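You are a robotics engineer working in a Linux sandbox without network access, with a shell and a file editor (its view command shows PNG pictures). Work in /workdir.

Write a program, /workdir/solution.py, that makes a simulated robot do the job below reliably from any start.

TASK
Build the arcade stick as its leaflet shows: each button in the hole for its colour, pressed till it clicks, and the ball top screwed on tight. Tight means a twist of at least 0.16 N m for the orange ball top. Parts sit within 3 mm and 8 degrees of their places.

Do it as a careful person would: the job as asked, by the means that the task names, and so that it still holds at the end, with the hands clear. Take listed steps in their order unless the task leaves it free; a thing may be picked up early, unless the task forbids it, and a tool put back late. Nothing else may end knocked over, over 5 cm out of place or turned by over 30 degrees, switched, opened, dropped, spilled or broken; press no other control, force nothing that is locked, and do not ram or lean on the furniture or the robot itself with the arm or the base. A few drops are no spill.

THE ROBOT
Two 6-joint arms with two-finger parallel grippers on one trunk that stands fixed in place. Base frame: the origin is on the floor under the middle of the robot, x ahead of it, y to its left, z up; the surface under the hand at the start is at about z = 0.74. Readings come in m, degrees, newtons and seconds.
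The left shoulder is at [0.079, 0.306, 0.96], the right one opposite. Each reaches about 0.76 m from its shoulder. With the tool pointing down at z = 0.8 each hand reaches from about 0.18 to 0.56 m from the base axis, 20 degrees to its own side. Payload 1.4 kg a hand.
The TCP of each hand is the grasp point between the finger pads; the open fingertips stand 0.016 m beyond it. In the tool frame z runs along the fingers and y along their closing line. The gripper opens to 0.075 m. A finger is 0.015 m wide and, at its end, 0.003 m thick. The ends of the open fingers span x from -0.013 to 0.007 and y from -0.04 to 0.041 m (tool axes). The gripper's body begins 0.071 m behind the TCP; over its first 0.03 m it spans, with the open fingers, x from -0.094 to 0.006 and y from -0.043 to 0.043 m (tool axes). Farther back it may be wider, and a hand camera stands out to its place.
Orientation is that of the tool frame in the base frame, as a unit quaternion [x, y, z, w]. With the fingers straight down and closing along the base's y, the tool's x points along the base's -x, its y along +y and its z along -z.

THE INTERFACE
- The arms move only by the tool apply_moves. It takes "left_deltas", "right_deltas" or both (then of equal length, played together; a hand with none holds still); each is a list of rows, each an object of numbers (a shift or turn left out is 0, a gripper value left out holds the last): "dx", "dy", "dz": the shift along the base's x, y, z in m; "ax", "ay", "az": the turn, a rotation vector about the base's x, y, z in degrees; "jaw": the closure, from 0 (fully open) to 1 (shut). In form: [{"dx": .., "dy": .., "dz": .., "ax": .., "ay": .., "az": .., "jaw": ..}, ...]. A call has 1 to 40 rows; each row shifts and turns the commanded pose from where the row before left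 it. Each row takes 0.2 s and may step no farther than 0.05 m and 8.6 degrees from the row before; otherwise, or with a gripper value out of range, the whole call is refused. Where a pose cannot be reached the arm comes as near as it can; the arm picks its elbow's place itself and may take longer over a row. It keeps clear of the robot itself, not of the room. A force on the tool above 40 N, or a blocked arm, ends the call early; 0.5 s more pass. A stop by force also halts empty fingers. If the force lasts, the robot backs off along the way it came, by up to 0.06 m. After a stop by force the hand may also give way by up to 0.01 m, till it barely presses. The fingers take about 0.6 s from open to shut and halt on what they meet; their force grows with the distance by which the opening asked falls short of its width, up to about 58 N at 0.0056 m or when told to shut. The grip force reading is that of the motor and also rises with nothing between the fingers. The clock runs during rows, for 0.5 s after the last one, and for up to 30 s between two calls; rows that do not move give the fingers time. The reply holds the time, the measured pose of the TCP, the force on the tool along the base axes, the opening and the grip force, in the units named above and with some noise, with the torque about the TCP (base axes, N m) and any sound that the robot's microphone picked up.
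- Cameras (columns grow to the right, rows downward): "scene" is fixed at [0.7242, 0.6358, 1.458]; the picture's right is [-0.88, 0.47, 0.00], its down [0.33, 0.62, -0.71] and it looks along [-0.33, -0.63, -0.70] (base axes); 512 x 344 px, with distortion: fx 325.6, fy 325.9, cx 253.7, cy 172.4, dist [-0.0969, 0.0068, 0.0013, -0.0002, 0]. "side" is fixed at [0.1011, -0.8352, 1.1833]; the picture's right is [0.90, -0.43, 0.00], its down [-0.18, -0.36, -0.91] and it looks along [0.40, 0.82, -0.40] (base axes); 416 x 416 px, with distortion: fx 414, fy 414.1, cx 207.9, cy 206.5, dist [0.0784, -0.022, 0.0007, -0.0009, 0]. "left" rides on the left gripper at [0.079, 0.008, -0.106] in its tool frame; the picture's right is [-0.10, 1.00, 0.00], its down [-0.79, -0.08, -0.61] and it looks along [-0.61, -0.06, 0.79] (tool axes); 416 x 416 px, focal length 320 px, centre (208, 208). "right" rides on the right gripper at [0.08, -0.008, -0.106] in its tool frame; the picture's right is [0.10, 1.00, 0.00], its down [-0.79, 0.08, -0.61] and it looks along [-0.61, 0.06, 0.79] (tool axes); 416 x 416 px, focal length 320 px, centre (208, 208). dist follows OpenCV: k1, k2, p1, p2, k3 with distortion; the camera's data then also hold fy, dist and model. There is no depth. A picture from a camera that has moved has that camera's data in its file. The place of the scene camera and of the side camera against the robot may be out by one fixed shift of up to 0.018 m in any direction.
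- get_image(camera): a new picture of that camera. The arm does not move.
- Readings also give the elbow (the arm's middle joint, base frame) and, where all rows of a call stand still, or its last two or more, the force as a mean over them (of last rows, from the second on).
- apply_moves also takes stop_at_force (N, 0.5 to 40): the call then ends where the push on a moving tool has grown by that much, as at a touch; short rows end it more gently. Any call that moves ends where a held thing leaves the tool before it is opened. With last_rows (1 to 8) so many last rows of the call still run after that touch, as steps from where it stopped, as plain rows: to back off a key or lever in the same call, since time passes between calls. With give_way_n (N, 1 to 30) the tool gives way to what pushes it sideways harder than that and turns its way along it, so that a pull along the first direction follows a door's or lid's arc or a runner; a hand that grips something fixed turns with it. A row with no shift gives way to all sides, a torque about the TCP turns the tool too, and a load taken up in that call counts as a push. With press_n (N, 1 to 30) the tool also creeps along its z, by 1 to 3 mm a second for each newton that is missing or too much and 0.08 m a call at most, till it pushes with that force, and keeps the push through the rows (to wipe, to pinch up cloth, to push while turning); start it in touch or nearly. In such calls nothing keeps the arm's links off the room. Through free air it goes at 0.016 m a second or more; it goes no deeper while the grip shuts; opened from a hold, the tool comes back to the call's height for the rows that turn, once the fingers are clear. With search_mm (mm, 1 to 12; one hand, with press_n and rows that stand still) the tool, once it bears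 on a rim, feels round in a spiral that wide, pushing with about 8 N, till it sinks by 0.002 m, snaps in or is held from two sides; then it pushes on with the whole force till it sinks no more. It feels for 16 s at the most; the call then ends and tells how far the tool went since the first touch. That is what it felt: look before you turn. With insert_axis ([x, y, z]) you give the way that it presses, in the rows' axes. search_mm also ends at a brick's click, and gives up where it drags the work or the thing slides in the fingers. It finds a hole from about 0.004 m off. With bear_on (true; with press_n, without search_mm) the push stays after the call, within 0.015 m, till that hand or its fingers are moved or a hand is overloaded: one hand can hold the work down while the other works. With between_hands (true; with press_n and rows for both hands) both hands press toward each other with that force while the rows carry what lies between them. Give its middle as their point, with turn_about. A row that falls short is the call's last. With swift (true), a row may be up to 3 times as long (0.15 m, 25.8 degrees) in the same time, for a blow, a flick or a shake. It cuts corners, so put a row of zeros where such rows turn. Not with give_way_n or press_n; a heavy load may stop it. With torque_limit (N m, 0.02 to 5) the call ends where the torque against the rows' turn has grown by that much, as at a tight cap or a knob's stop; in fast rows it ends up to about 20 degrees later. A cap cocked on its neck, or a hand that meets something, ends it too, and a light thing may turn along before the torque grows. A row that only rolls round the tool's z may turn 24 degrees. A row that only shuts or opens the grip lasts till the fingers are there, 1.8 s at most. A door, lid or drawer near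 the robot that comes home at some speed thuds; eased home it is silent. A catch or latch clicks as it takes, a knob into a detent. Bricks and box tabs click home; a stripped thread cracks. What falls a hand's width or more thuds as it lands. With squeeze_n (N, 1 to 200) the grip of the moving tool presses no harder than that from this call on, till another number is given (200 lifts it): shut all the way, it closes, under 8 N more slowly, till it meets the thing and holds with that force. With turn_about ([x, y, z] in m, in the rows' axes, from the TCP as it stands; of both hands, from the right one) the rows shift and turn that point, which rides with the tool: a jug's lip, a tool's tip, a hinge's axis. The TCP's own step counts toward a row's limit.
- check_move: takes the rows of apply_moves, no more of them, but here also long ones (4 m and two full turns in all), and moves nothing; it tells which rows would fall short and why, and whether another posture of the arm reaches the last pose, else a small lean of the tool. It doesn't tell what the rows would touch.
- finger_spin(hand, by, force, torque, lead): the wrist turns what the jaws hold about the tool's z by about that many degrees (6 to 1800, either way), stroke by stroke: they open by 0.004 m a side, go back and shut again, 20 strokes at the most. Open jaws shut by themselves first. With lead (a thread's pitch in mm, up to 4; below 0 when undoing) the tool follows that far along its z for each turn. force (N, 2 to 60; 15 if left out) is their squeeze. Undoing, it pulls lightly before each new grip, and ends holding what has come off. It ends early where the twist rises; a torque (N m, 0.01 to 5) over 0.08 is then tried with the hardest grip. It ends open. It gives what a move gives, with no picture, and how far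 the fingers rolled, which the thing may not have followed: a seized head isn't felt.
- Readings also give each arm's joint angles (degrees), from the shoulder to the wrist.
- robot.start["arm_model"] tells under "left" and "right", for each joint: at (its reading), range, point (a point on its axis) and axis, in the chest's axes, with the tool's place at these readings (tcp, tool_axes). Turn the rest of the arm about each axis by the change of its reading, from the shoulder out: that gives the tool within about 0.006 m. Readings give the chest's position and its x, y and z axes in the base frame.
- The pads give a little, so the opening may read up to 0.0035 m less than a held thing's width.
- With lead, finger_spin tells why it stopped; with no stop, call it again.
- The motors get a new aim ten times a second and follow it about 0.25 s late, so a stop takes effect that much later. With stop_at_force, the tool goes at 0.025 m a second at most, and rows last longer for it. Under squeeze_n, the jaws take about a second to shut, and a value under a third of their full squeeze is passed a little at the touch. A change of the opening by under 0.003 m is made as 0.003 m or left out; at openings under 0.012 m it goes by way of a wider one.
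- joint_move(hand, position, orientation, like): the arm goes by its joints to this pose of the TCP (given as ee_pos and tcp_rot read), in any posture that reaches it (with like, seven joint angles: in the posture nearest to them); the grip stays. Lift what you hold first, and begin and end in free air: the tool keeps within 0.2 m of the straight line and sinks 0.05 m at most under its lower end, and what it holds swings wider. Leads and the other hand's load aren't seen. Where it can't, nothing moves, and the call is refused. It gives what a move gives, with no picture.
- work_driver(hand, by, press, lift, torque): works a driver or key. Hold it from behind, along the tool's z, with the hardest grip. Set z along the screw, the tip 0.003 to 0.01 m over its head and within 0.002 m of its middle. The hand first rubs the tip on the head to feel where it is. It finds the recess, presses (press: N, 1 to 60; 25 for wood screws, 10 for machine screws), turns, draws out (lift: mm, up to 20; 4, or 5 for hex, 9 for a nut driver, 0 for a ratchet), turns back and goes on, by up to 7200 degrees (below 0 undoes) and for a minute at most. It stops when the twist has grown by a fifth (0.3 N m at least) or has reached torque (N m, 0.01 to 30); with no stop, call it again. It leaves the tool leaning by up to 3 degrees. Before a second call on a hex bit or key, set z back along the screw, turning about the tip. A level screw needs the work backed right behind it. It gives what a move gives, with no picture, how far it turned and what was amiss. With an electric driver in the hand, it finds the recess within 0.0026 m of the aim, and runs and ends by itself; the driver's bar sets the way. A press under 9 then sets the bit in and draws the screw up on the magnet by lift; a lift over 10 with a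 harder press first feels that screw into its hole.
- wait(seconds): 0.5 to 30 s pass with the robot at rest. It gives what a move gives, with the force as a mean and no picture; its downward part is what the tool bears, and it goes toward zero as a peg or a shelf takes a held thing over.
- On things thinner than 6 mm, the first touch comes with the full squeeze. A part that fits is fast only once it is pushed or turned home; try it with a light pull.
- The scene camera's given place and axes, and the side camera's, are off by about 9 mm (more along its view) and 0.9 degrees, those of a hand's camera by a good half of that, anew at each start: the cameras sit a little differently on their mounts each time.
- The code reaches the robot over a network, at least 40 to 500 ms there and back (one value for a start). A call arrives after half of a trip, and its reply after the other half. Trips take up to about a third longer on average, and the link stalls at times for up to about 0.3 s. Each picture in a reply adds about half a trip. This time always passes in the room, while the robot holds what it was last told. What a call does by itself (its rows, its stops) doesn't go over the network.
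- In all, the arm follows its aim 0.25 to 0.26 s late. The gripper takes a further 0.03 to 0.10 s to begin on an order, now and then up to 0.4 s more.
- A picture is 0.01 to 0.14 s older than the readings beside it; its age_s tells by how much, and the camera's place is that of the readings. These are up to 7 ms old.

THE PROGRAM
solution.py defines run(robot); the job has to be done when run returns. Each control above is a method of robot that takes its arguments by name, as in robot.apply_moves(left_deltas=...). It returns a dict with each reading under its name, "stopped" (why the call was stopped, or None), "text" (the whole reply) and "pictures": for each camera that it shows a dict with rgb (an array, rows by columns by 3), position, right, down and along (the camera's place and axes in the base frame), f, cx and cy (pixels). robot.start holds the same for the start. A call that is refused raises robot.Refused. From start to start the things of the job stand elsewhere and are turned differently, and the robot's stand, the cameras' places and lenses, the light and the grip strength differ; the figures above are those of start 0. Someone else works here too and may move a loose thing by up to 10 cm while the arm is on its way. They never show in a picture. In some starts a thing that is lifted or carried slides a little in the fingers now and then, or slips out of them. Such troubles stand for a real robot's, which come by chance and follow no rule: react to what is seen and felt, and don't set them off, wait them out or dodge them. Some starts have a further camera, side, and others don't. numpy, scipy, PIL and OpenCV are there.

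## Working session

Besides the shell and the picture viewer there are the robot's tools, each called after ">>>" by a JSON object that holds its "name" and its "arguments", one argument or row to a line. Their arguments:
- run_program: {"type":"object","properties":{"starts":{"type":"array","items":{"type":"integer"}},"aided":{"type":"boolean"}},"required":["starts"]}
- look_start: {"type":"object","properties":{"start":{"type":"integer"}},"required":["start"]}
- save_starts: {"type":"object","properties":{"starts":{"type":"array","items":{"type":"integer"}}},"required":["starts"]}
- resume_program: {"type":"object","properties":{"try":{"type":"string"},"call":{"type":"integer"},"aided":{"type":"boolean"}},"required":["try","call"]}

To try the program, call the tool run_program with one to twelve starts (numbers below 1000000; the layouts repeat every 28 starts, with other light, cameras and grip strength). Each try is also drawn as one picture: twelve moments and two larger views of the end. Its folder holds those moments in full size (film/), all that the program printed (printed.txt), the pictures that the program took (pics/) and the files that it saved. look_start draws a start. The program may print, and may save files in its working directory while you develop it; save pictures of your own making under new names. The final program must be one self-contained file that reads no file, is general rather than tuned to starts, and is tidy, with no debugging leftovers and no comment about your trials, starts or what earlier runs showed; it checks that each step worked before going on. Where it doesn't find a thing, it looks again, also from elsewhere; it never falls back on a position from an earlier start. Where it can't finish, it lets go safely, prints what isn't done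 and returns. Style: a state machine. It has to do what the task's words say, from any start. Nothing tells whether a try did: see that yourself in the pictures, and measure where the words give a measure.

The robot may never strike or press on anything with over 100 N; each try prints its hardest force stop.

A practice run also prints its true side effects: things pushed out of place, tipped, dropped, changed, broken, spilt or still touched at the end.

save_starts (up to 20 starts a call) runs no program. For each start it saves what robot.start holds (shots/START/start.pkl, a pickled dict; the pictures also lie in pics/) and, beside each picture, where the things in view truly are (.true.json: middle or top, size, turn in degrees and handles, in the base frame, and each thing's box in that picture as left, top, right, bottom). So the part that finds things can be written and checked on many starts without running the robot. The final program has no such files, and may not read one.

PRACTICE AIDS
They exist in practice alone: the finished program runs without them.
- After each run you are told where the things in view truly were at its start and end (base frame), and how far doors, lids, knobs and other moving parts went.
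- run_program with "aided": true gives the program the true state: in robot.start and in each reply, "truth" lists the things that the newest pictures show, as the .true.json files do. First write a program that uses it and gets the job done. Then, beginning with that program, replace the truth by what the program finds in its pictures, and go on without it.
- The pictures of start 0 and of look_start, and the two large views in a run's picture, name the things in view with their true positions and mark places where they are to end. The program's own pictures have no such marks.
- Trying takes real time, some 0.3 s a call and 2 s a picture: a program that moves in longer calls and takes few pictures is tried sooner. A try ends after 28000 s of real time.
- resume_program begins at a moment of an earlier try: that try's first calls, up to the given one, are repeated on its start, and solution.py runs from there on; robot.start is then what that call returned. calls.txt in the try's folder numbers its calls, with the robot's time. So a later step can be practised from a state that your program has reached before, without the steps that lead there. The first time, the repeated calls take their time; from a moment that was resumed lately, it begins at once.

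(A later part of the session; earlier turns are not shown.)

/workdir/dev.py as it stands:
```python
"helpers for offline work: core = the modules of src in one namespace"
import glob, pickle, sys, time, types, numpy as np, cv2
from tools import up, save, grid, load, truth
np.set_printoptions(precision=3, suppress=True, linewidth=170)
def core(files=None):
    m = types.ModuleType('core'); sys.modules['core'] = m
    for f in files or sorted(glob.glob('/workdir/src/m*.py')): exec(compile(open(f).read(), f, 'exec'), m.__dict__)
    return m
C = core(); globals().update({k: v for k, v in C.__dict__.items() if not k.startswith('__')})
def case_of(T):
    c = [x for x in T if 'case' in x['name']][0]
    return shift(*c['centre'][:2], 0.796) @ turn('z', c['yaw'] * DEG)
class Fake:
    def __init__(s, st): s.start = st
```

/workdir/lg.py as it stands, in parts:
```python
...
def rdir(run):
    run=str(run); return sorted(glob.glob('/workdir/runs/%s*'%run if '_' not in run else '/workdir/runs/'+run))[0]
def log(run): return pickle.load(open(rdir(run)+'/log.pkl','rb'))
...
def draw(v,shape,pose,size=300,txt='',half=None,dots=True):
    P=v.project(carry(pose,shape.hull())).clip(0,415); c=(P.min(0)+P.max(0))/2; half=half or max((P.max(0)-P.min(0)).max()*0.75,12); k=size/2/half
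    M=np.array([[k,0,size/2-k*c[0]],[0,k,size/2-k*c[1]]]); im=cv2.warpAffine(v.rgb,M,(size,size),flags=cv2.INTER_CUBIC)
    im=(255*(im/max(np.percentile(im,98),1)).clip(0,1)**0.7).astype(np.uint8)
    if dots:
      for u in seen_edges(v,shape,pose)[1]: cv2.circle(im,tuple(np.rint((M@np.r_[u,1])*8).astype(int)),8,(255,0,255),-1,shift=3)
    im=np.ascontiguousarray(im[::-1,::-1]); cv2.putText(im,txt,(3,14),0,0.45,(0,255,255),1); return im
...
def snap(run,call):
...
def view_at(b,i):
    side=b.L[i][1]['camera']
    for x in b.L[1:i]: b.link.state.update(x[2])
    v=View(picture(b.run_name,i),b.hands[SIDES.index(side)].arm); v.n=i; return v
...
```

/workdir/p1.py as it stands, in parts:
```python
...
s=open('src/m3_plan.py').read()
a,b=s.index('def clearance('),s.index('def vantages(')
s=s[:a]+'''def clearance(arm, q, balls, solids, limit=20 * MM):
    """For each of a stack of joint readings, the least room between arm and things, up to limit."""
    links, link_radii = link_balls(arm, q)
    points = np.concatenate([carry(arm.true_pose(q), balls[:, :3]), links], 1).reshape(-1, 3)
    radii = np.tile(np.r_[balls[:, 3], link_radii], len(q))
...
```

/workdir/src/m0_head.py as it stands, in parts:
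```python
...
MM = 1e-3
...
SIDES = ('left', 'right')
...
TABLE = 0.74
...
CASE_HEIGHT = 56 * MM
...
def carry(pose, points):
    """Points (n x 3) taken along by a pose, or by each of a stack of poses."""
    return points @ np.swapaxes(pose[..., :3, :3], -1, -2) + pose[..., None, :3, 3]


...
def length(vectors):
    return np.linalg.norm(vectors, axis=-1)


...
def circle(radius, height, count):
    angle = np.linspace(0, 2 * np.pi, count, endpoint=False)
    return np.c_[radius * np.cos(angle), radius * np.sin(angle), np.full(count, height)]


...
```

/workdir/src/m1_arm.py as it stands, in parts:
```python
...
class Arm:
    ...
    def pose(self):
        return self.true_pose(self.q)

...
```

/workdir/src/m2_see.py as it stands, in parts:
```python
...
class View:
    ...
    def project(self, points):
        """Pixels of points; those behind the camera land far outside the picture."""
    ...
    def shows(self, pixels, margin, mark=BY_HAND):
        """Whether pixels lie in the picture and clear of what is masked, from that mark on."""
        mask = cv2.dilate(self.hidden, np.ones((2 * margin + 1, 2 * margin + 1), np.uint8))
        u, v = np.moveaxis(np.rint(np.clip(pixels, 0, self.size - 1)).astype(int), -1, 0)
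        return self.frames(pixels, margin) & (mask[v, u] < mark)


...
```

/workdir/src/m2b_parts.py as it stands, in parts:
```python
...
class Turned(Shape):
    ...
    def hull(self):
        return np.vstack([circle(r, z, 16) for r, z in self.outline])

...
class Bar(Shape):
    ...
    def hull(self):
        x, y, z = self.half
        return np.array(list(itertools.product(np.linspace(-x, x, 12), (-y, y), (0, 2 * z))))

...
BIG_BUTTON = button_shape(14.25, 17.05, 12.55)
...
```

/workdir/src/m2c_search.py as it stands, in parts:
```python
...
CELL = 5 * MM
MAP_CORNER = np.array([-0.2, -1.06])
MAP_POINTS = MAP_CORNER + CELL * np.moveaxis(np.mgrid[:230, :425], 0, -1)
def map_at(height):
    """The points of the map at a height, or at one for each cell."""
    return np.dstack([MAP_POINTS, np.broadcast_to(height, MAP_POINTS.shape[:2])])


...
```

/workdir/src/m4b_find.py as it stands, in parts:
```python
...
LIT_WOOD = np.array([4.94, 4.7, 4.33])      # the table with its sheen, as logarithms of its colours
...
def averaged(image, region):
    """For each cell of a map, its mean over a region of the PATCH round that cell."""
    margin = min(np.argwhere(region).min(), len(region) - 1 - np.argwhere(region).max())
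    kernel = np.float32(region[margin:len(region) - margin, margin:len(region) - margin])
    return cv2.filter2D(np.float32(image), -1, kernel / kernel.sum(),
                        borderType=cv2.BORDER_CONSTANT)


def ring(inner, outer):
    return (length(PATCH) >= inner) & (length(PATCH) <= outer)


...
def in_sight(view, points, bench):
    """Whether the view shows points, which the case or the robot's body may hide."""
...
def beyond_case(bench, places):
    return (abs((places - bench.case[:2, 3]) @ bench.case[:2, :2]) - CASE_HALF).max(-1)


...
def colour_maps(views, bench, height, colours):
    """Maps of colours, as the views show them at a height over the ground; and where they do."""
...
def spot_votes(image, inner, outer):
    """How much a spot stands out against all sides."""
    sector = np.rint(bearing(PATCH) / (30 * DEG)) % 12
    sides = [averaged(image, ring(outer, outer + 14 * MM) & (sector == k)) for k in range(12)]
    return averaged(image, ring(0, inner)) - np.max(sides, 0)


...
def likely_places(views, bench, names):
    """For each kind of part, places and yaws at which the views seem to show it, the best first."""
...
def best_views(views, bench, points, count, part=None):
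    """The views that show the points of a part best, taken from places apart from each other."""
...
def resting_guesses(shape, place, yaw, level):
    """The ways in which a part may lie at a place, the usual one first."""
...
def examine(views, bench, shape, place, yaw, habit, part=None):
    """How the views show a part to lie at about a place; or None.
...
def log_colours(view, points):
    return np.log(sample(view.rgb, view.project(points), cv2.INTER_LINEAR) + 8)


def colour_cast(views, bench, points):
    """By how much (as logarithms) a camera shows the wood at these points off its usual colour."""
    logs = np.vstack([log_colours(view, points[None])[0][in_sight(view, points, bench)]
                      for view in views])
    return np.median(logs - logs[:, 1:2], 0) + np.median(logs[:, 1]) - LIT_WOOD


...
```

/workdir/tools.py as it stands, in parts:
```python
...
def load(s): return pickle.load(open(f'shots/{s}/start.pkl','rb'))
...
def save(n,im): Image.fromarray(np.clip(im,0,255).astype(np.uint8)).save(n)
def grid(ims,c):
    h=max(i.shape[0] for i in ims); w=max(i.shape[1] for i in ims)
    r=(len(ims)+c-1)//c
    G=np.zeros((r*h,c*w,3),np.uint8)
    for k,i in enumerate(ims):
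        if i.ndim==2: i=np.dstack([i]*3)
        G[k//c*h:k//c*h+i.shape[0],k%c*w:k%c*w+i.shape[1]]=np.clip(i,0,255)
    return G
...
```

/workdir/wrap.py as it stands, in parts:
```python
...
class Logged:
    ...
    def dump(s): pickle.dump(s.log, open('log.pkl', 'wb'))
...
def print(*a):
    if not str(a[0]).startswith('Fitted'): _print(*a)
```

```bash
cd /workdir && ls runs | tail -15 && cat lg.py && cat gb.sh && cat g2.py && cat e13.py && wc -l wrap.py
```

```text
044_start149
044_start150
044_start158
045_start151
045_start152
045_start153
045_start154
045_start155
045_start156
045_start157
045_start159
045_start160
045_start161
045_start162
045_start163
from dev import *
import json
SHARED = STEPS + [BIG_BUTTON, SMALL_BUTTON, COVER, WASHER, BALL, REST, BIG_BUTTON.head, SMALL_BUTTON.head, BOARD]
def rdir(run):
    run=str(run); return sorted(glob.glob('/workdir/runs/%s*'%run if '_' not in run else '/workdir/runs/'+run))[0]
def log(run): return pickle.load(open(rdir(run)+'/log.pkl','rb'))
def extra(r): return [l.split('; the commanded')[0] for l in r['text'].split('\n') if not l.startswith(('clock','left_','right_','chest')) and 'joints allow' not in l]
import functools,os
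@functools.cache
def picmap(run):
    F=sorted((f for f in glob.glob(rdir(run)+'/pics/*.png') if not os.path.basename(f).startswith('000')),key=lambda f:int(os.path.basename(f).split('_')[0]))
    N=[int(l.split()[0]) for l in open(rdir(run)+'/calls.txt') if 'get_image' in l]
    return dict(zip(N[::-1],F[::-1]))
def picture(run,i):
    f=picmap(run)[i]; return dict(json.load(open(f[:-3]+'json')),rgb=cv2.imread(f)[...,::-1].copy())
def pics(run,idx,k=1,crop=None,cols=4,name='v/a.png',gamma=0.7):
    ims=[]
    for i in idx:
        im=picture(run,i)['rgb']
        if crop: im=im[crop[1]:crop[3],crop[0]:crop[2]]
        im=(255*(up(im,k)/255.).clip(0,1)**gamma).astype(np.uint8); cv2.putText(im,str(i),(4,16),0,0.6,(255,255,0),2); ims.append(im)
    save(name,grid(ims,cols))
class FakeArm:
    def __init__(s,m): s.m=m
    def mount(s): return s.m
def fits(run,a=0,b=10**6):
    F=[d for d in pickle.load(open(rdir(run)+'/fits.pkl','rb')) if a<=d['i']<=b]; P={}
    for d in F:
        P.setdefault(d['i'],None); P[d['i']]=P[d['i']] or picture(run,d['i'])
        v=View(P[d['i']]); v.pose=d['pose']; v.opening=d['opening']; v.arm=FakeArm(invert(d['tool'])@d['pose'])
        v.hide((carry(d['tool'],p) for p in hand_pieces(v.opening)),1); d['view']=v; d['shape']=SHARED[d['shape']]
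    return F
def draw(v,shape,pose,size=300,txt='',half=None,dots=True):
    P=v.project(carry(pose,shape.hull())).clip(0,415); c=(P.min(0)+P.max(0))/2; half=half or max((P.max(0)-P.min(0)).max()*0.75,12); k=size/2/half
    M=np.array([[k,0,size/2-k*c[0]],[0,k,size/2-k*c[1]]]); im=cv2.warpAffine(v.rgb,M,(size,size),flags=cv2.INTER_CUBIC)
    im=(255*(im/max(np.percentile(im,98),1)).clip(0,1)**0.7).astype(np.uint8)
    if dots:
      for u in seen_edges(v,shape,pose)[1]: cv2.circle(im,tuple(np.rint((M@np.r_[u,1])*8).astype(int)),8,(255,0,255),-1,shift=3)
    im=np.ascontiguousarray(im[::-1,::-1]); cv2.putText(im,txt,(3,14),0,0.45,(0,255,255),1); return im
def showfits(F,size=220,cols=7,name='v/a.png',**k):
    save(name,grid([draw(d['view'],d['shape'],d['seen'],size,'%d %s s%.2f u%.1f'%(d['i'],d['state'][:4],d['score'],d['surprise']),**k) for d in F],cols))
import io
class Up(pickle.Unpickler):
    def persistent_load(s,k): return s.link if k=='link' else getattr(C,k) if isinstance(k,str) else SHARED[k]
def thaw(b,link): u=Up(io.BytesIO(b)); u.link=link; return u.load()
def snap(run,call):
    "the builder at the last snapshot at or before the call"
    S=pickle.load(open(rdir(run)+'/snaps.pkl','rb')); L=log(run); link=Link(Fake(L[0][2]))
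    key=[k for k in S if k[0]!='terrain' and k[0]<=call][-1]
    for x in L[1:key[0]+1]: link.state.update(x[2])
    b=Builder.__new__(Builder); b.__dict__.update(thaw(S[key],link))
    if b.bench.terrain is not None: b.bench.terrain=thaw(S['terrain',b.bench.terrain],link); t=b.bench.terrain; t.bounds=np.r_[MAP_CORNER,TABLE]+np.outer([0,2*CELL],t.field.shape)
    if b.bench.rack is not None and b.bench.rack.ndim==1: b.bench.rack=shift(*b.bench.rack)
    b.L,b.run_name=L,run; return b
def view_at(b,i):
    side=b.L[i][1]['camera']
    for x in b.L[1:i]: b.link.state.update(x[2])
    v=View(picture(b.run_name,i),b.hands[SIDES.index(side)].arm); v.n=i; return v
if __name__=='__main__':
    cmd,run,a,b=sys.argv[1],sys.argv[2],int(sys.argv[3]),int(sys.argv[4])
    if cmd=='fits':
        F=fits(run,a,b); best={}
        for d in F:
            if d['i'] not in best or d['score']>best[d['i']]['score']: best[d['i']]=d
        showfits(F if len(F)<=14 else list(best.values())[:28])
    if cmd=='pics': pics(run,[i for i in range(a,b+1) if i in picmap(run)][:12])
    if cmd=='calls':
        L=log(run); off=int(sys.argv[5]) if len(sys.argv)>5 else 0
        for i in range(a,b+1):
            n,k,r=L[i-off]
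            if n=='apply_moves':
                h='left' if 'left_deltas' in k else 'right'; rows=k[h+'_deltas']
                print(i,h[0],len(rows),'d',np.round([1e3*sum(x[c] for x in rows) for c in ('dx','dy','dz')],1),'jaw %.2f'%rows[0]['jaw'] if 'jaw' in rows[0] else '','p',np.round(np.array(r.get(h+'_ee_pos',0))*1e3,1),'F',r.get(h+'_wrist_force'),'Tz',r.get(h+'_ft_torque',[0]*3)[2],'w %.1f'%(1e3*r.get(h+'_gripper_width',0)),*extra(r))
            else: print(i,n,*extra(r)[:1]*(n!='get_image'))
cd /workdir; cat src/m*.py wrap.py $1 > solution.py && python3 -c "import solution"
def main(R):
    b = Builder(R); b.run(); return b
def main(R):
    b = resumed(R, '038_start78', 269, 'recover'); STEPS_LEFT = 5
    t = Builder.tick_off
    def tick(s):
        t(s); return s.choose if s.progress < STEPS_LEFT else None
    Builder.tick_off = tick
    go(b, b.recover); return b
108 wrap.py
```

```bash
cd /workdir && cat wrap.py && grep -v colour runs/045_start156/trace.txt | cut -c1-200 | tail -60
```

```text
import pickle, time, traceback, io, os
np.set_printoptions(precision=2, suppress=True, linewidth=170)
mm = lambda d: (np.array(d) * 1e3).round(1)
class Logged:
    def __init__(s, robot): s.r = robot; s.start = robot.start; s.Refused = robot.Refused; s.log = [('start', None, robot.start)]; s.off = 0
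    def __getattr__(s, n):
        def f(**k):
            try: r = getattr(s.r, n)(**k)
            except s.Refused as e: s.log.append((n, k, {'text': 'REFUSED ' + str(e)})); raise
            s.log.append((n, k, dict(r, pictures={c: {a: b for a, b in p.items() if a != 'rgb'} for c, p in r.get('pictures', {}).items()}))); return r
        return f
    def n(s): return len(s.log) - 1 + s.off
    def dump(s): pickle.dump(s.log, open('log.pkl', 'wb'))
def name_of(t):
    n = t['name']
    return n.replace('small ', '').replace('arcade ', '') if 'button' in n else next((k for k in ('shaft cover', 'dust washer', 'ball top', 'palm rest') if k in n), None)
SHARED = STEPS + [BIG_BUTTON, SMALL_BUTTON, COVER, WASHER, BALL, REST, BIG_BUTTON.head, SMALL_BUTTON.head, BOARD]
class Pk(pickle.Pickler):
    def persistent_id(s, o):
        if isinstance(o, Link): return 'link'
        if isinstance(o, type) and o.__module__ == Link.__module__: return o.__name__
        if isinstance(o, (Step, Shape)): return next(k for k, x in enumerate(SHARED) if x is o)
class Up(pickle.Unpickler):
    def persistent_load(s, k): return s.link if k == 'link' else globals()[k] if isinstance(k, str) else SHARED[k]
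def freeze(o): f = io.BytesIO(); Pk(f).dump(o); return f.getvalue()
def thaw(b, link): u = Up(io.BytesIO(b)); u.link = link; return u.load()
FITS, TRACE, SNAPS = [], [], {}
def note(*a): TRACE.append('%d %s' % (ROBOT.n(), ' '.join(map(str, a))))
_look = Hand.look
def look(s): v = _look(s); v.n = ROBOT.n(); return v
Hand.look = look
_fit_part = fit_part
def fit_part(view, shape, guess, draws=30, blur=np.zeros((6, 0))):
    f = _fit_part(view, shape, guess, draws, blur)
    if STATE not in ('take_stock',): FITS.append(dict(i=getattr(view, 'n', 0), side=view.arm.side, state=STATE, pose=view.pose, tool=view.tool, opening=view.opening, shape=next(k for k, x in enumerate(SHARED) if x is shape), guess=(guess.pose, guess.doubt), blur=blur, draws=draws, fit=f.pose, doubt=f.doubt, seen=f.seen, score=f.score, surprise=f.surprise))
    return f
STATE = ''
_has = has_colour
def has_colour(view, points, colour, bg):
    r = _has(view, points, colour, bg)
    inside = cv2.fillConvexPoly(0 * view.hidden, cv2.convexHull(np.int32(view.project(points))), 1); around = cv2.dilate(inside, np.ones((25, 25))) - inside
    inside, around = (view.rgb[mask > view.hidden] for mask in (inside, around))
    if len(inside) and len(around): logs = np.log(np.median(inside, 0) + 8); note('   colour', colour, r, (logs[::2] - logs[1]).round(2), '%.2f' % (logs.mean() - np.log(np.percentile(around, 30) + 8)))
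    return r
_follow = Arm.follow
def follow(s, path, **k):
    r = _follow(s, path, **k)
    if r and 'torque_limit' in k:
        T = ROBOT.get_image(camera='scene').get('truth') or []
        note('   stop', r[:60], [(t['yaw'], t['foot_top_z'][0]) for t in T if 'ball' in t['name'] or 'case' in t['name']]); YAWS.append([t['yaw'] for t in T if 'ball' in t['name']])
    return r
Arm.follow = follow; YAWS = []
def traced(name):
    f = getattr(Builder, name)
    def g(s):
        global STATE
        STATE = name; n0, t0, k0 = ROBOT.n(), time.time(), len(FITS)
        if name in ('choose', 'secure', 'recover', 'bring', 'plan') or name == 'take_stock':
            d = dict(s.__dict__, views=[]); tr = s.bench.terrain
            if tr is not None:
                if not hasattr(tr, 'key'): tr.key = len(SNAPS); SNAPS['terrain', tr.key] = freeze(tr)
                s.bench.terrain = tr.key
            SNAPS[n0, name] = freeze(d); s.bench.terrain = tr
        out = ''
        try: return f(s)
        except Exception as e: out = 'SETBACK ' + str(e)[:150]; raise
        finally:
            if name == 'plan' and s.transfer and not out: out = '%s cost %.1f lean %.0f %s' % (s.transfer.arm.side, s.transfer.cost, 180 - tilt_of(s.transfer.take) / DEG, 'direct' if s.transfer.spot is None else 'spot')
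            if name == 'choose' and s.bench.steps: out = '=== ' + s.step.name + ' ' + out
            if ROBOT.n() > n0 or out: TRACE.append('%d-%d %s %.0fs %s %s' % (n0, ROBOT.n(), name, time.time() - t0, ' '.join('%.2f/%.1f' % (x['score'], x['surprise']) for x in FITS[k0:][-6:]), out))
    setattr(Builder, name, g)
for n in 'look_around find_case calibrate take_stock choose study plan make_room pick hand_over put_aside bring inspect secure press screw tick_off recover reassess search finish'.split(): traced(n)
def verdict(b):
    T = b.link.call('get_image', camera='scene').get('truth')
    if not T: return 'no truth'
    if 'side' in ROBOT.start['pictures']: T = T + b.link.call('get_image', camera='side')['truth']
    c = next(t for t in T if 'case' in t['name']); case = shift(*c['centre'][:2], 0.796) @ turn('z', c['yaw'] * DEG); bad = []; worst = 0
    for st in STEPS:
        want = st.seat(case)[:3, 3] + st.shape.height / 2 * UP
        L = [(length(t['centre'] - want), t['tilt']) for t in T if name_of(t) == st.name]
        d, tilt = min(L, default=(9, 0))
        if d > 0.0032 or min(tilt, 180 - tilt) > 6: bad.append('%s %.0f/%d' % (st.name, d * 1e3, tilt))
        else: worst = max(worst, d)
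    return 'off: %s; worst of the rest %.1f' % (bad, worst * 1e3)
def run(robot):
    global ROBOT
    R = ROBOT = Logged(robot); t0 = time.time(); b = None
    try:
        b = main(R)
        print('calls', R.n(), 'clock %.0f' % b.link.state['clock'], 'real %.0f' % (time.time() - t0), 'setbacks', dict(b.setbacks), verdict(b), YAWS[-5:])
    finally:
        R.dump(); pickle.dump(FITS, open('fits.pkl', 'wb')); pickle.dump(SNAPS, open('snaps.pkl', 'wb')); open('trace.txt', 'w').write('\n'.join(TRACE) + '\n')
def resumed(R, run, call, name):
    S = pickle.load(open(f'/workdir/runs/{run}/snaps.pkl', 'rb')); first = pickle.load(open(f'/workdir/runs/{run}/log.pkl', 'rb'))[0][2]
    now = R.start; R.start = {**first, **now, 'pictures': first['pictures']}; R.log[0] = ('start', None, R.start); R.off = call
    b = Builder.__new__(Builder); link = Link(R); b.__dict__.update(thaw(S[call, name], link))
    if b.bench.terrain is not None: b.bench.terrain = thaw(S['terrain', b.bench.terrain], link); del b.bench.terrain.key; t = b.bench.terrain; t.bounds = np.r_[MAP_CORNER, TABLE] + np.outer([0, 2 * CELL], t.field.shape)
    if b.bench.rack is not None and b.bench.rack.ndim == 1: b.bench.rack = shift(*b.bench.rack)
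    for h in b.hands: h.__dict__.setdefault('target', None)
    return b
def go(b, state):
    first = b.look_around
    def once(): del b.look_around; return state
    b.look_around = once; b.run()
_print = print
def print(*a):
    if not str(a[0]).startswith('Fitted'): _print(*a)
317-322 find_case 4s  
322-337 calibrate 12s  
337-337 choose 0s  === green button SETBACK the green button is not to be seen
337-340 recover 2s  
340-342 reassess 1s  
342-351 search 7s  
351-409 look_around 26s  
409-414 find_case 4s  
414-428 calibrate 11s  
428-428 choose 0s  === green button SETBACK the green button is not to be seen
428-431 recover 2s  
431-433 reassess 2s  
433-443 search 7s 0.20/2.9 0.20/2.4 0.29/3.1 0.07/2.2 0.38/1.5 0.06/1.7 
443-501 look_around 26s  
501-506 find_case 4s  
506-521 calibrate 10s  
521-521 choose 0s  === green button SETBACK the green button is not to be seen
521-524 recover 2s  
524-526 reassess 1s  
526-534 search 6s 0.16/2.8 0.17/0.9 0.29/3.1 0.04/3.8 0.39/1.2 0.10/5.5 
534-592 look_around 26s  
592-597 find_case 4s  
597-611 calibrate 12s  
611-611 choose 0s  === green button SETBACK the green button is not to be seen
611-614 recover 3s  
614-616 reassess 1s  
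616-625 search 7s  
625-683 look_around 29s  
683-690 find_case 6s  
690-703 calibrate 12s  
703-703 choose 0s  === green button SETBACK the green button is not to be seen
703-706 recover 2s  
706-708 reassess 2s  
708-717 search 7s  
717-775 look_around 25s  
775-780 find_case 4s  
780-794 calibrate 11s  
794-794 choose 0s  === green button SETBACK the green button is not to be seen
794-797 recover 2s  
797-799 reassess 1s  
799-807 search 5s  
807-865 look_around 25s  
865-870 find_case 4s  
870-884 calibrate 10s  
884-884 choose 0s  === green button SETBACK the green button is not to be seen
884-887 recover 2s  
887-889 reassess 1s  
889-897 search 5s  
897-955 look_around 27s  
955-962 find_case 5s  
962-975 calibrate 10s  
975-975 choose 0s  === green button SETBACK the green button is not to be seen
975-978 recover 2s  
978-980 reassess 1s  
980-989 search 7s 0.19/1.9 0.27/2.9 0.12/1.1 0.41/1.1 0.14/2.4 0.10/1.0 
989-1047 look_around 25s  
1047-1052 find_case 4s  
1052-1066 calibrate 10s  
1066-1066 choose 0s  === green button SETBACK the green button is not to be seen
1066-1071 finish 4s  
```

```bash
cd /workdir && grep -v colour runs/045_start156/trace.txt | cut -c1-200 | head -60; cat runs/045_start156/printed.txt | head -20; ls runs/045_start156
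```

```text
0-60 look_around 27s  
60-65 find_case 8s  
65-96 calibrate 33s  
96-96 choose 0s  === white button 
96-96 plan 3s  right cost 2.3 lean 0 direct
96-107 pick 10s 0.79/0.5 0.79/1.0 0.80/0.6 
107-115 bring 6s 0.52/2.2 0.52/0.9 0.52/0.8 
115-116 inspect 1s 0.75/0.5 0.73/3.3 
116-120 press 2s  
120-120 choose 0s  === purple button 
120-120 plan 1s  left cost 2.4 lean 0 direct
120-131 pick 7s 0.76/0.5 0.79/0.7 0.74/0.3 
131-139 bring 5s 0.39/1.7 0.42/1.2 0.42/1.2 
139-142 inspect 3s 0.58/1.4 0.69/4.3 0.66/0.5 0.71/3.0 
142-146 press 3s  
146-146 choose 0s  === red button 
146-146 plan 1s  right cost 4.6 lean 20 direct
146-157 pick 7s 0.69/1.1 0.68/0.7 0.63/1.6 
157-165 bring 6s 0.47/1.7 0.47/1.1 0.47/0.8 
165-168 inspect 3s 0.62/1.1 0.72/3.4 0.66/1.1 0.71/3.0 
168-172 press 2s  
172-172 choose 0s  === yellow button 
172-172 plan 1s  left cost 3.3 lean 0 direct
172-183 pick 7s 0.55/0.8 0.57/1.3 0.48/1.0 
183-191 bring 6s 0.62/0.8 0.62/0.4 0.62/0.3 
191-192 inspect 1s 0.78/0.7 0.76/3.7 
192-196 press 3s  
196-196 choose 0s  === green button 
196-196 plan 1s  left cost 5.4 lean 25 direct
196-205 pick 4s 0.59/1.3 0.54/1.2 0.51/0.7 
205-213 bring 6s 0.40/1.3 0.40/1.0 0.40/0.9 
213-214 inspect 1s 0.51/0.5 0.50/3.2 
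214-218 press 2s  
218-218 choose 0s  === blue button 
218-218 plan 0s  right cost 10.4 lean 50 direct
218-229 pick 6s 0.69/0.8 0.54/1.1 0.36/1.3 
229-237 bring 6s 0.41/1.5 0.42/0.9 0.50/1.5 
237-238 inspect 1s 0.55/1.2 0.50/3.1 
238-245 press 6s  
245-245 choose 0s  === green button SETBACK the green button is not to be seen
245-248 recover 1s  
248-250 reassess 1s  
250-259 search 7s 0.01/1.3 0.53/2.0 0.02/2.4 0.01/0.5 0.35/1.8 -0.08/4.1 
259-317 look_around 26s  
317-322 find_case 4s  
322-337 calibrate 12s  
337-337 choose 0s  === green button SETBACK the green button is not to be seen
337-340 recover 2s  
340-342 reassess 1s  
342-351 search 7s  
351-409 look_around 26s  
409-414 find_case 4s  
414-428 calibrate 11s  
428-428 choose 0s  === green button SETBACK the green button is not to be seen
428-431 recover 2s  
431-433 reassess 2s  
433-443 search 7s 0.20/2.9 0.20/2.4 0.29/3.1 0.07/2.2 0.38/1.5 0.06/1.7 
443-501 look_around 26s  
501-506 find_case 4s  
506-521 calibrate 10s  
Setback: the green button is not to be seen.
Setback: the green button is not to be seen.
Setback: the green button is not to be seen.
Setback: the green button is not to be seen.
Setback: the green button is not to be seen.
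Setback: the green button is not to be seen.
Setback: the green button is not to be seen.
Setback: the green button is not to be seen.
Setback: the green button is not to be seen.
Setback: the green button is not to be seen.
Not done: green button, blue button, red button, yellow button, shaft cover, dust washer, ball top, palm rest.
calls 1071 clock 2455 real 796 setbacks {6: 10} off: ['green button 98/0', 'blue button 89/0', 'red button 87/0', 'yellow button 96/0', 'shaft cover 408/0', 'dust washer 370/0', 'ball top 290/0', 'palm rest 560/0']; worst of the rest 1.0 []
calls.txt
film
film.png
fits.pkl
log.pkl
pics
printed.txt
snaps.pkl
solution.py
trace.txt
```

```bash
cd /workdir && cat > t82.py <<'EOF'
from lg import *
run='045_start156'
b=snap(run,337)
L=b.L
idx=[i for i in range(259,337) if L[i][0]=='get_image' and L[i][1]['camera'] in SIDES]
V=[view_at(b,i) for i in idx]
bench=b.bench
print([(p.name,p.place.round(3)) for p in bench.loose])
T=[t for t in L[0][2]['truth'] if 'green' in t['name']]; print([(t['name'],t['centre'],t['tilt']) for t in T])
T=[t for x in L[259:337] for t in (x[2].get('truth') or []) if 'green' in t['name']]; print({(tuple(t['centre']),t['tilt']) for t in T})
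bench.loose=[]
pl=likely_places(V,bench,['green button']); print(pl)
place=np.array([0.288,0.362])
maps,seen=colour_maps(V,bench,20*MM,['green','wood'])
i,j=np.rint((place-MAP_CORNER)/CELL).astype(int)
print(maps['green'][i,j],maps['wood'][i,j],spot_votes(maps['green'],11*MM,28*MM)[i,j])
floor=(maps['wood']>0.15)|~seen
print(averaged(floor,ring(30*MM,60*MM))[i,j])
g=list(resting_guesses(BIG_BUTTON,place,0,TABLE))
vs=best_views(V,bench,carry(g[0].pose,BIG_BUTTON.hull()),3)
print([v.n for v in vs])
f=examine(V,bench,BIG_BUTTON,place,0,0.1); print(f.score,f.pose[:3,3])
ims=[draw(v,BIG_BUTTON,f.pose,300,str(v.n),half=50,dots=False) for v in V if in_sight(v,np.r_[place,0.76][None],bench)[0]]
save('v/a.png',grid(ims[:12],4))
for v in V:
    p=np.r_[place,0.765][None]
    if in_sight(v,p,bench)[0]:
        u=np.rint(v.project(p)[0]).astype(int); c=np.median(v.rgb[u[1]-2:u[1]+3,u[0]-2:u[0]+3].reshape(-1,3),0); l=np.log(c+8); print(v.n,v.arm.side,c,(l[::2]-l[1]).round(2))
EOF
python3 t82.py
```

```text
[('red button', array([ 0.28 , -0.305,  0.762])), ('yellow button', array([0.609, 0.382, 0.763])), ('blue button', array([ 0.441, -0.339,  0.762])), ('ball top', array([0.47 , 0.248, 0.755])), ('dust washer', array([0.634, 0.275, 0.755])), ('shaft cover', array([0.699, 0.268, 0.763])), ('palm rest', array([0.67 , 0.504, 0.749]))]
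[('green arcade button', [0.323, -0.217, 0.756], 0), ('green arcade button', [0.288, 0.362, 0.756], 0)]
{((0.546, 0.093, 0.791), 0), ((0.288, 0.362, 0.756), 0)}
{'green button': [(array([0.525, 0.09 ]), np.float64(0.0))]}
0.27690439789688603 1.0573694779777428e-13 0.25507823
0.20481928
[268, 266, 276]
0.7377490263694902 [0.288 0.363 0.74 ]
266 left [ 94. 172. 128.] [-0.57 -0.28]
268 left [ 54. 153.  87.] [-0.95 -0.53]
270 left [ 36. 153.  72.] [-1.3 -0.7]
276 left [ 71. 160. 100.] [-0.75 -0.44]
301 right [ 37. 117.  53.] [-1.02 -0.72]
```

View /workdir/v/a.png

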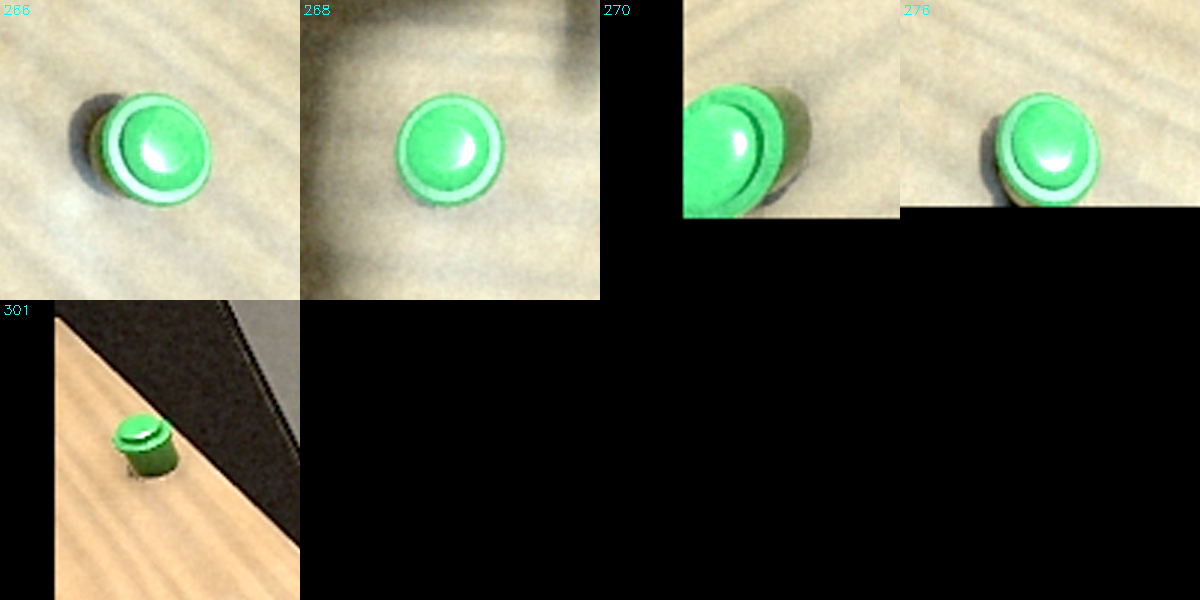

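```bash
cd /workdir && sed -n 1,150p src/m2_see.py && cat dev.py && cat src/m2c_search.py
```

```text
# ---------------------------------------------------------------------------------------------
# Pictures, and fitting models to them

BY_HAND, BY_THING = 1, 2       # marks for what is hidden in a picture


def camera_pose(picture):
    axes = np.transpose([picture['right'], picture['down'], picture['along']])
    return rigid(Rotation.from_matrix(axes).as_matrix(), picture['position'])


class View:
    """A picture with the pose of its camera; from a hand camera, also with the arm's state."""

    def __init__(self, picture, arm=None):
        self.rgb = np.asarray(picture['rgb'], np.float32)
        self.grey = self.rgb.mean(2)
        self.size = np.array(self.grey.shape[::-1])
        self.focal = np.array([picture['f'], picture.get('fy', picture['f'])])
        self.centre = np.array([picture['cx'], picture['cy']]) - 0.5
        self.distortion = np.array(picture.get('dist', np.zeros(5)), float)
        self.pose, self.arm = camera_pose(picture), arm
        self.hidden, self.field = np.zeros(self.grey.shape, np.uint8), None
        if arm:
            reading = shift(*-arm.picture_offset) @ self.pose @ invert(arm.given_mount)
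            self.q, self.opening = arm.chain.inverse(reading), arm.opening
            self.relocate()

    def relocate(self):
        """Takes the camera's pose from the arm's error model, and masks the hand."""
        self.pose = self.arm.camera(self.q)
        self.hidden[:] = 0
        self.hide((carry(self.tool, piece) for piece in hand_pieces(self.opening)), BY_HAND)

    @property
    def tool(self):
        return self.pose @ invert(self.arm.mount())

    @property
    def eye(self):
        return self.pose[:3, 3]

    def project(self, points):
        """Pixels of points; those behind the camera land far outside the picture."""
        local = (points - self.eye) @ self.pose[:3, :3]
        flat = local[..., :2] / np.maximum(local[..., 2:], 0.2 * length(local)[..., None])
        if self.distortion.any():
            k1, k2, p1, p2, k3 = self.distortion
            x, y = flat[..., 0], flat[..., 1]
            r = np.minimum(x * x + y * y, 1.5)
            gain = 1 + r * (k1 + r * (k2 + r * k3))
            flat = np.stack([x * gain + 2 * p1 * x * y + p2 * (r + 2 * x * x),
                             y * gain + 2 * p2 * x * y + p1 * (r + 2 * y * y)], -1)
        return flat * self.focal + self.centre

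    def rays(self, pixels):
        matrix = np.array([[self.focal[0], 0, self.centre[0]], [0, self.focal[1], self.centre[1]],
                           [0, 0, 1]])
        flat = cv2.undistortPoints(np.reshape(pixels, (-1, 1, 2)).astype(float), matrix,
                                   self.distortion)[:, 0]
        return unit(np.c_[flat, np.ones(len(flat))] @ self.pose[:3, :3].T)

    def on_level(self, pixels, height):
        rays = self.rays(pixels)
        return self.eye + rays * (height - self.eye[2]) / np.minimum(rays[:, 2:], -1e-3)

    def hide(self, pieces, mark):
        """Masks the outlines of convex pieces."""
        for piece in pieces:
            hull = cv2.convexHull(np.rint(self.project(piece) * 8).astype(np.int32))
            cv2.fillConvexPoly(self.hidden, hull, mark, shift=3)

    def without(self, pieces):
        """The same view with further pieces masked."""
        view = copy.copy(self)
        view.hidden = self.hidden.copy()
        view.hide(pieces, BY_THING)
        return view

    def frames(self, pixels, margin):
        return ((pixels >= margin) & (pixels <= self.size - 1 - margin)).all(-1)

    def shows(self, pixels, margin, mark=BY_HAND):
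        """Whether pixels lie in the picture and clear of what is masked, from that mark on."""
        mask = cv2.dilate(self.hidden, np.ones((2 * margin + 1, 2 * margin + 1), np.uint8))
        u, v = np.moveaxis(np.rint(np.clip(pixels, 0, self.size - 1)).astype(int), -1, 0)
        return self.frames(pixels, margin) & (mask[v, u] < mark)


def sample(image, pixels, smooth=cv2.INTER_CUBIC):
    """The image at an array (n x m x 2) of pixels."""
    return cv2.remap(image, pixels.astype(np.float32), None, smooth,
                     borderMode=cv2.BORDER_REPLICATE)


def profiles(image, pixels, normals, offsets):
    """The image across edges, at offsets along their normals, averaged a little along the edges."""
    across = pixels[:, None] + offsets[..., None] * normals[:, None]
    along = (normals[:, ::-1] * [1, -1])[:, None]
    return sum(sample(image, across + k * along) for k in (-1, 0, 1)) / 3


def peaks(score, offsets):
    """For each row of scores, the index of its peak and the offset there, between the steps."""
    index = np.clip(score.argmax(1), 1, len(offsets) - 2)
    before, at, after = (score[np.arange(len(index)), index + k] for k in (-1, 0, 1))
    fraction = np.clip(0.5 * (before - after) / np.minimum(before - 2 * at + after, -1e-9), -1, 1)
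    return index, offsets[index] + fraction * (offsets[1] - offsets[0])


def best_of(results, count):
    """Of pairs of a score and a pose, the poses with the highest scores."""
    return [pose for _, pose in sorted(results, key=lambda result: -result[0])[:count]]


def normals_of(view, points, tangents):
    """Pixels of points on lines, and the lines' normals in the picture."""
    pixels = view.project(points)
    along = unit(view.project(points + 1e-4 * tangents) - pixels)
    return pixels, along[:, ::-1] * [1, -1]


@dataclass
class Edges:
    """Model points, the pixels where their edges were found, and how many were looked for."""
    points: np.ndarray
    pixels: np.ndarray
    normals: np.ndarray
    sought: int


@dataclass
class Fit(Guess):
    seen: np.ndarray       # the pose as it looks, with the picture's bias
    matched: int
    sought: int
    surprise: float        # how many standard deviations the pose lies from the guess
    score: float = 0.0

    @property
    def share(self):
        return self.matched / max(self.sought, 1)

    @property
    def merit(self):
        return self.score - 0.004 * self.surprise ** 2


"helpers for offline work: core = the modules of src in one namespace"
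import glob, pickle, sys, time, types, numpy as np, cv2
from tools import up, save, grid, load, truth
np.set_printoptions(precision=3, suppress=True, linewidth=170)
def core(files=None):
    m = types.ModuleType('core'); sys.modules['core'] = m
    for f in files or sorted(glob.glob('/workdir/src/m*.py')): exec(compile(open(f).read(), f, 'exec'), m.__dict__)
    return m
C = core(); globals().update({k: v for k, v in C.__dict__.items() if not k.startswith('__')})
def case_of(T):
    c = [x for x in T if 'case' in x['name']][0]
    return shift(*c['centre'][:2], 0.796) @ turn('z', c['yaw'] * DEG)
class Fake:
    def __init__(s, st): s.start = st


# ---------------------------------------------------------------------------------------------
# Searching the table

CELL = 5 * MM
MAP_CORNER = np.array([-0.2, -1.06])
MAP_POINTS = MAP_CORNER + CELL * np.moveaxis(np.mgrid[:230, :425], 0, -1)


def map_at(height):
    """The points of the map at a height, or at one for each cell."""
    return np.dstack([MAP_POINTS, np.broadcast_to(height, MAP_POINTS.shape[:2])])


def from_above(view, image, height):
    """An image of the view laid out on the map at some height, and which cells the view shows."""
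    points = map_at(height)
    pixels = view.project(points)
    shown = view.shows(pixels, 3) & (unit(view.eye - points)[..., 2] > np.sin(17 * DEG))
    return sample(image, pixels, cv2.INTER_LINEAR), shown


def case_patterns(yaw):
    """What the case looks like on the map: its outline, its holes and its stripes.

    Each pattern is a pair of regions, of which the first is the warmer or the lighter one.
    """
    local = CELL * np.moveaxis(np.mgrid[-42:43, -42:43], 0, -1) @ turn('z', yaw)[:2, :2]
    edge = (abs(local) - CASE_HALF).max(-1)
    holes = np.min([length(local - middle) - radius for middle, radius in RINGS[:-1]], 0)
    stripes = np.max(abs(local - [55 * MM, 86 * MM]) - [80 * MM, 7 * MM], -1)
    inside = (edge < -6 * MM) & (stripes > 6 * MM)
    return [((edge > 4 * MM) & (edge < 24 * MM), inside & (edge > -26 * MM)),
            (inside & (holes > -2 * MM) & (holes < 16 * MM), holes < -6 * MM),
            (stripes < 0, inside & (stripes < 24 * MM))]


def case_matches(view):
    """For each yaw, how much (up to 3) the view looks like the case at best, and at what pose."""
    colour, shown = from_above(view, np.log(view.rgb + 6), TABLE + CASE_HEIGHT)
    if shown.sum() < 1500:
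        return []
    window = ndimage.find_objects(np.uint8(shown))[0]
    colour, shown = colour[window], np.float32(shown[window])
    warmth, light = (np.dstack([shown, shown * image, shown * image ** 2])
                     for image in (colour[..., 0] - colour[..., 2], colour.mean(2)))
    matches = []
    for yaw in np.arange(0, 360, 7.5) * DEG:
        score = 0
        for image, regions in zip((warmth, light, warmth), case_patterns(yaw)):
            count, first, second = np.moveaxis(
                [cv2.filter2D(image, -1, np.float32(region / region.sum()),
                              borderType=cv2.BORDER_CONSTANT) for region in regions], -1, 0)
            mean = first / (count + 1e-3)
            spread = np.maximum(second / (count + 1e-3) - mean ** 2, 0).sum(0)
            step = mean[0] - mean[1]
            score = score + count.min(0) * step / np.sqrt(step ** 2 + 2 * spread + 0.01)
        cell = np.unravel_index(score.argmax(), score.shape)
        pose = shift(*MAP_POINTS[window][cell], TABLE + CASE_HEIGHT) @ turn('z', yaw)
        matches.append((score[cell], pose))
    return matches


def case_candidates(views):
    """Poses at which the views seem to show the case, the likeliest first."""
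    matches, poses = [], []
    for view in views:
        matches = sorted(matches + case_matches(view), key=lambda match: -match[0])
        if matches and matches[0][0] > 2.2:
            break
    for _, pose in matches:
        if not any(is_near(pose, other, 40 * MM, 20 * DEG) for other in poses):
            poses.append(pose)
    return poses
```

```bash
cd /workdir && cat > t83.py <<'EOF'
# colour statistics over saved runs: cast by wood, votes for the true parts with and without cast
from lg import *
import multiprocessing as mp
def name_of(t):
    n = t['name']
    return n.replace('small ', '').replace('arcade ', '') if 'button' in n else next((k for k in ('shaft cover', 'dust washer', 'ball top', 'palm rest') if k in n), None)
def survey(run):
    S=pickle.load(open(rdir(run)+'/snaps.pkl','rb'))
    c=min(k[0] for k in S if k[1]=='choose')
    b=snap(run,c); L=b.L
    V=[view_at(b,i) for i in range(1,c+1) if L[i][0]=='get_image' and L[i][1]['camera'] in SIDES]
    T={}
    for x in L[:c+1]:
        for t in x[2].get('truth') or []:
            if name_of(t): T[name_of(t),tuple(np.round(np.array(t['centre'][:2])/0.01))]=t
    return b,V,list(T.values())
def one(run):
    try: b,V,T=survey(run)
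    except Exception as e: return run,None
    bench=b.bench; out={}
    P=map_at(TABLE); near=(beyond_case(bench,MAP_POINTS)>0.015)&(beyond_case(bench,MAP_POINTS)<0.15)&(MAP_POINTS[...,0]>0.2)&(MAP_POINTS[...,0]<0.66)
    top=map_at(TABLE+CASE_HEIGHT)[beyond_case(bench,MAP_POINTS)<-0.005]
    for h in b.hands:
        vs=[v for v in V if v.arm is h.arm]
        w=colour_cast(vs,bench,P[near][::5])+LIT_WOOD
        logs=np.vstack([log_colours(v,top[None])[0][v.shows(v.project(top),3)] for v in vs])
        c=np.median(logs-logs[:,1:2],0)+np.median(logs[:,1])
        cols=[]
        for t in T:
            n=name_of(t)
            if n=='palm rest': continue
            p=np.array(t['centre'])+np.r_[0,0,0.006*('button' in n)]
            pts=p+circle(0.008 if 'button' in n or 'ball' in n else 0.014 if 'washer' in n else 0.002,0,12)
            for v in vs:
                if in_sight(v,pts,bench).all(): cols.append((n,length(p-v.eye),np.median(log_colours(v,pts[None])[0],0)))
        out[h.arm.side]=(w,c,cols)
    return run,out
if __name__=='__main__':
    runs=[os.path.basename(r) for k in ('034','035','038','044','045') for r in sorted(glob.glob('/workdir/runs/%s_*'%k))]
    with mp.Pool(2) as p: R=p.map(one,runs,1)
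    pickle.dump(R,open('t83.pkl','wb'))
    for run,o in R:
        if o: print(run,*[ '%s wood %s %.2f case %s %.2f'%(s[0],(w[::2]-w[1]).round(2),w[1],(c[::2]-c[1]).round(2),c[1]) for s,(w,c,_) in o.items()],sep=' | ')
        else: print(run,'fail')
EOF
OMP_NUM_THREADS=1 python3 t83.py
```

```text
034_start12 fail
034_start18 fail
034_start20 fail
034_start21 fail
034_start22 fail
034_start23 fail
034_start26 fail
034_start32 fail
034_start33 fail
034_start41 fail
034_start43 fail
034_start9 fail
035_start37 fail
035_start42 fail
035_start44 fail
035_start48 fail
035_start49 fail
035_start51 fail
035_start52 fail
035_start53 fail
035_start54 fail
035_start55 fail
035_start61 fail
035_start69 fail
038_start101 fail
038_start102 fail
038_start77 fail
038_start78 fail
038_start80 fail
038_start81 fail
038_start83 fail
038_start84 fail
038_start88 fail
038_start91 fail
038_start93 fail
038_start97 fail
044_start105 fail
044_start133 fail
044_start141 fail
044_start142 fail
044_start143 fail
044_start144 fail
044_start145 fail
044_start146 fail
044_start147 fail
044_start149 fail
044_start150 fail
044_start158 fail
045_start151 | l wood [ 0.21 -0.34] 4.62 case [-0.01  0.  ] 4.26 | r wood [ 0.24 -0.35] 4.58 case [ 0.02 -0.02] 4.23
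045_start152 | l wood [ 0.26 -0.4 ] 4.66 case [ 0.04 -0.05] 4.25 | r wood [ 0.27 -0.38] 4.48 case [ 0.03 -0.03] 4.07
045_start153 | l wood [ 0.18 -0.28] 4.70 case [-0.06  0.08] 4.30 | r wood [ 0.21 -0.29] 4.70 case [-0.02  0.04] 4.31
045_start154 | l wood [ 0.22 -0.35] 4.78 case [-0.01  0.02] 4.36 | r wood [ 0.22 -0.3 ] 4.61 case [-0.01  0.03] 4.25
045_start155 | l wood [ 0.25 -0.35] 4.78 case [0.02 0.  ] 4.40 | r wood [ 0.25 -0.37] 5.05 case [ 0.04 -0.02] 4.74
045_start156 | l wood [ 0.07 -0.25] 4.76 case [-0.17  0.09] 4.36 | r wood [ 0.22 -0.33] 4.71 case [-0.01  0.01] 4.30
045_start157 | l wood [ 0.25 -0.38] 4.70 case [ 0.01 -0.02] 4.26 | r wood [ 0.14 -0.3 ] 4.58 case [-0.11  0.06] 4.18
045_start159 | l wood [ 0.25 -0.38] 4.71 case [ 0.02 -0.04] 4.31 | r wood [ 0.2  -0.35] 4.61 case [-0.02 -0.01] 4.23
045_start160 | l wood [ 0.24 -0.34] 4.88 case [0.02 0.01] 4.51 | r wood [ 0.22 -0.33] 4.64 case [-0.    0.01] 4.27
045_start161 | l wood [ 0.21 -0.34] 4.70 case [-0.01  0.  ] 4.28 | r wood [ 0.21 -0.34] 4.77 case [-0.01  0.01] 4.45
045_start162 | l wood [ 0.26 -0.34] 4.73 case [0.03 0.01] 4.26 | r wood [ 0.23 -0.33] 4.58 case [0.   0.01] 4.18
045_start163 | l wood [ 0.22 -0.34] 4.62 case [-0.01  0.  ] 4.26 | r wood [ 0.26 -0.35] 4.74 case [ 0.03 -0.01] 4.36
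```

```bash
cd /workdir && ls runs/044_start141 runs/038_start77 runs/035_start37 | head -40; ls runs/044_start141/pics | wc -l; python3 -c "
from t83 import *
for r in ('044_start141','038_start77','035_start37'):
    try: survey(r)
    except Exception as e: import traceback; print(traceback.format_exc()[-400:])
"; df -h /workdir | tail -1; du -sh runs
```

```text
runs/035_start37:
calls.txt
film
film.png
fits.pkl
log.pkl
pics
printed.txt
snaps.pkl
solution.py
trace.txt

runs/038_start77:
calls.txt
film
film.png
fits.pkl
log.pkl
pics
printed.txt
snaps.pkl
solution.py
trace.txt

runs/044_start141:
calls.txt
film
film.png
fits.pkl
log.pkl
pics
printed.txt
snaps.pkl
solution.py
trace.txt
346
v.n=i; return v
  File "/workdir/src/m2_see.py", line 28, in __init__
    self.q, self.opening = arm.chain.inverse(reading), arm.opening
                           ~~~~~~~~~~~~~~~~~^^^^^^^^^
  File "/workdir/src/m1_arm.py", line 56, in inverse
    q3 = self.straight + np.arccos(np.clip(bend, -1, np.cos(least_bend)))
         ^^^^^^^^^^^^^
AttributeError: 'Chain' object has no attribute 'straight'

v.n=i; return v
  File "/workdir/src/m2_see.py", line 28, in __init__
    self.q, self.opening = arm.chain.inverse(reading), arm.opening
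                           ~~~~~~~~~~~~~~~~~^^^^^^^^^
  File "/workdir/src/m1_arm.py", line 56, in inverse
    q3 = self.straight + np.arccos(np.clip(bend, -1, np.cos(least_bend)))
         ^^^^^^^^^^^^^
AttributeError: 'Chain' object has no attribute 'straight'

v.n=i; return v
  File "/workdir/src/m2_see.py", line 28, in __init__
    self.q, self.opening = arm.chain.inverse(reading), arm.opening
                           ~~~~~~~~~~~~~~~~~^^^^^^^^^
  File "/workdir/src/m1_arm.py", line 56, in inverse
    q3 = self.straight + np.arccos(np.clip(bend, -1, np.cos(least_bend)))
         ^^^^^^^^^^^^^
AttributeError: 'Chain' object has no attribute 'straight'

/dev/vda        252G  9.6G   72G  12% /
7.8G	runs
```

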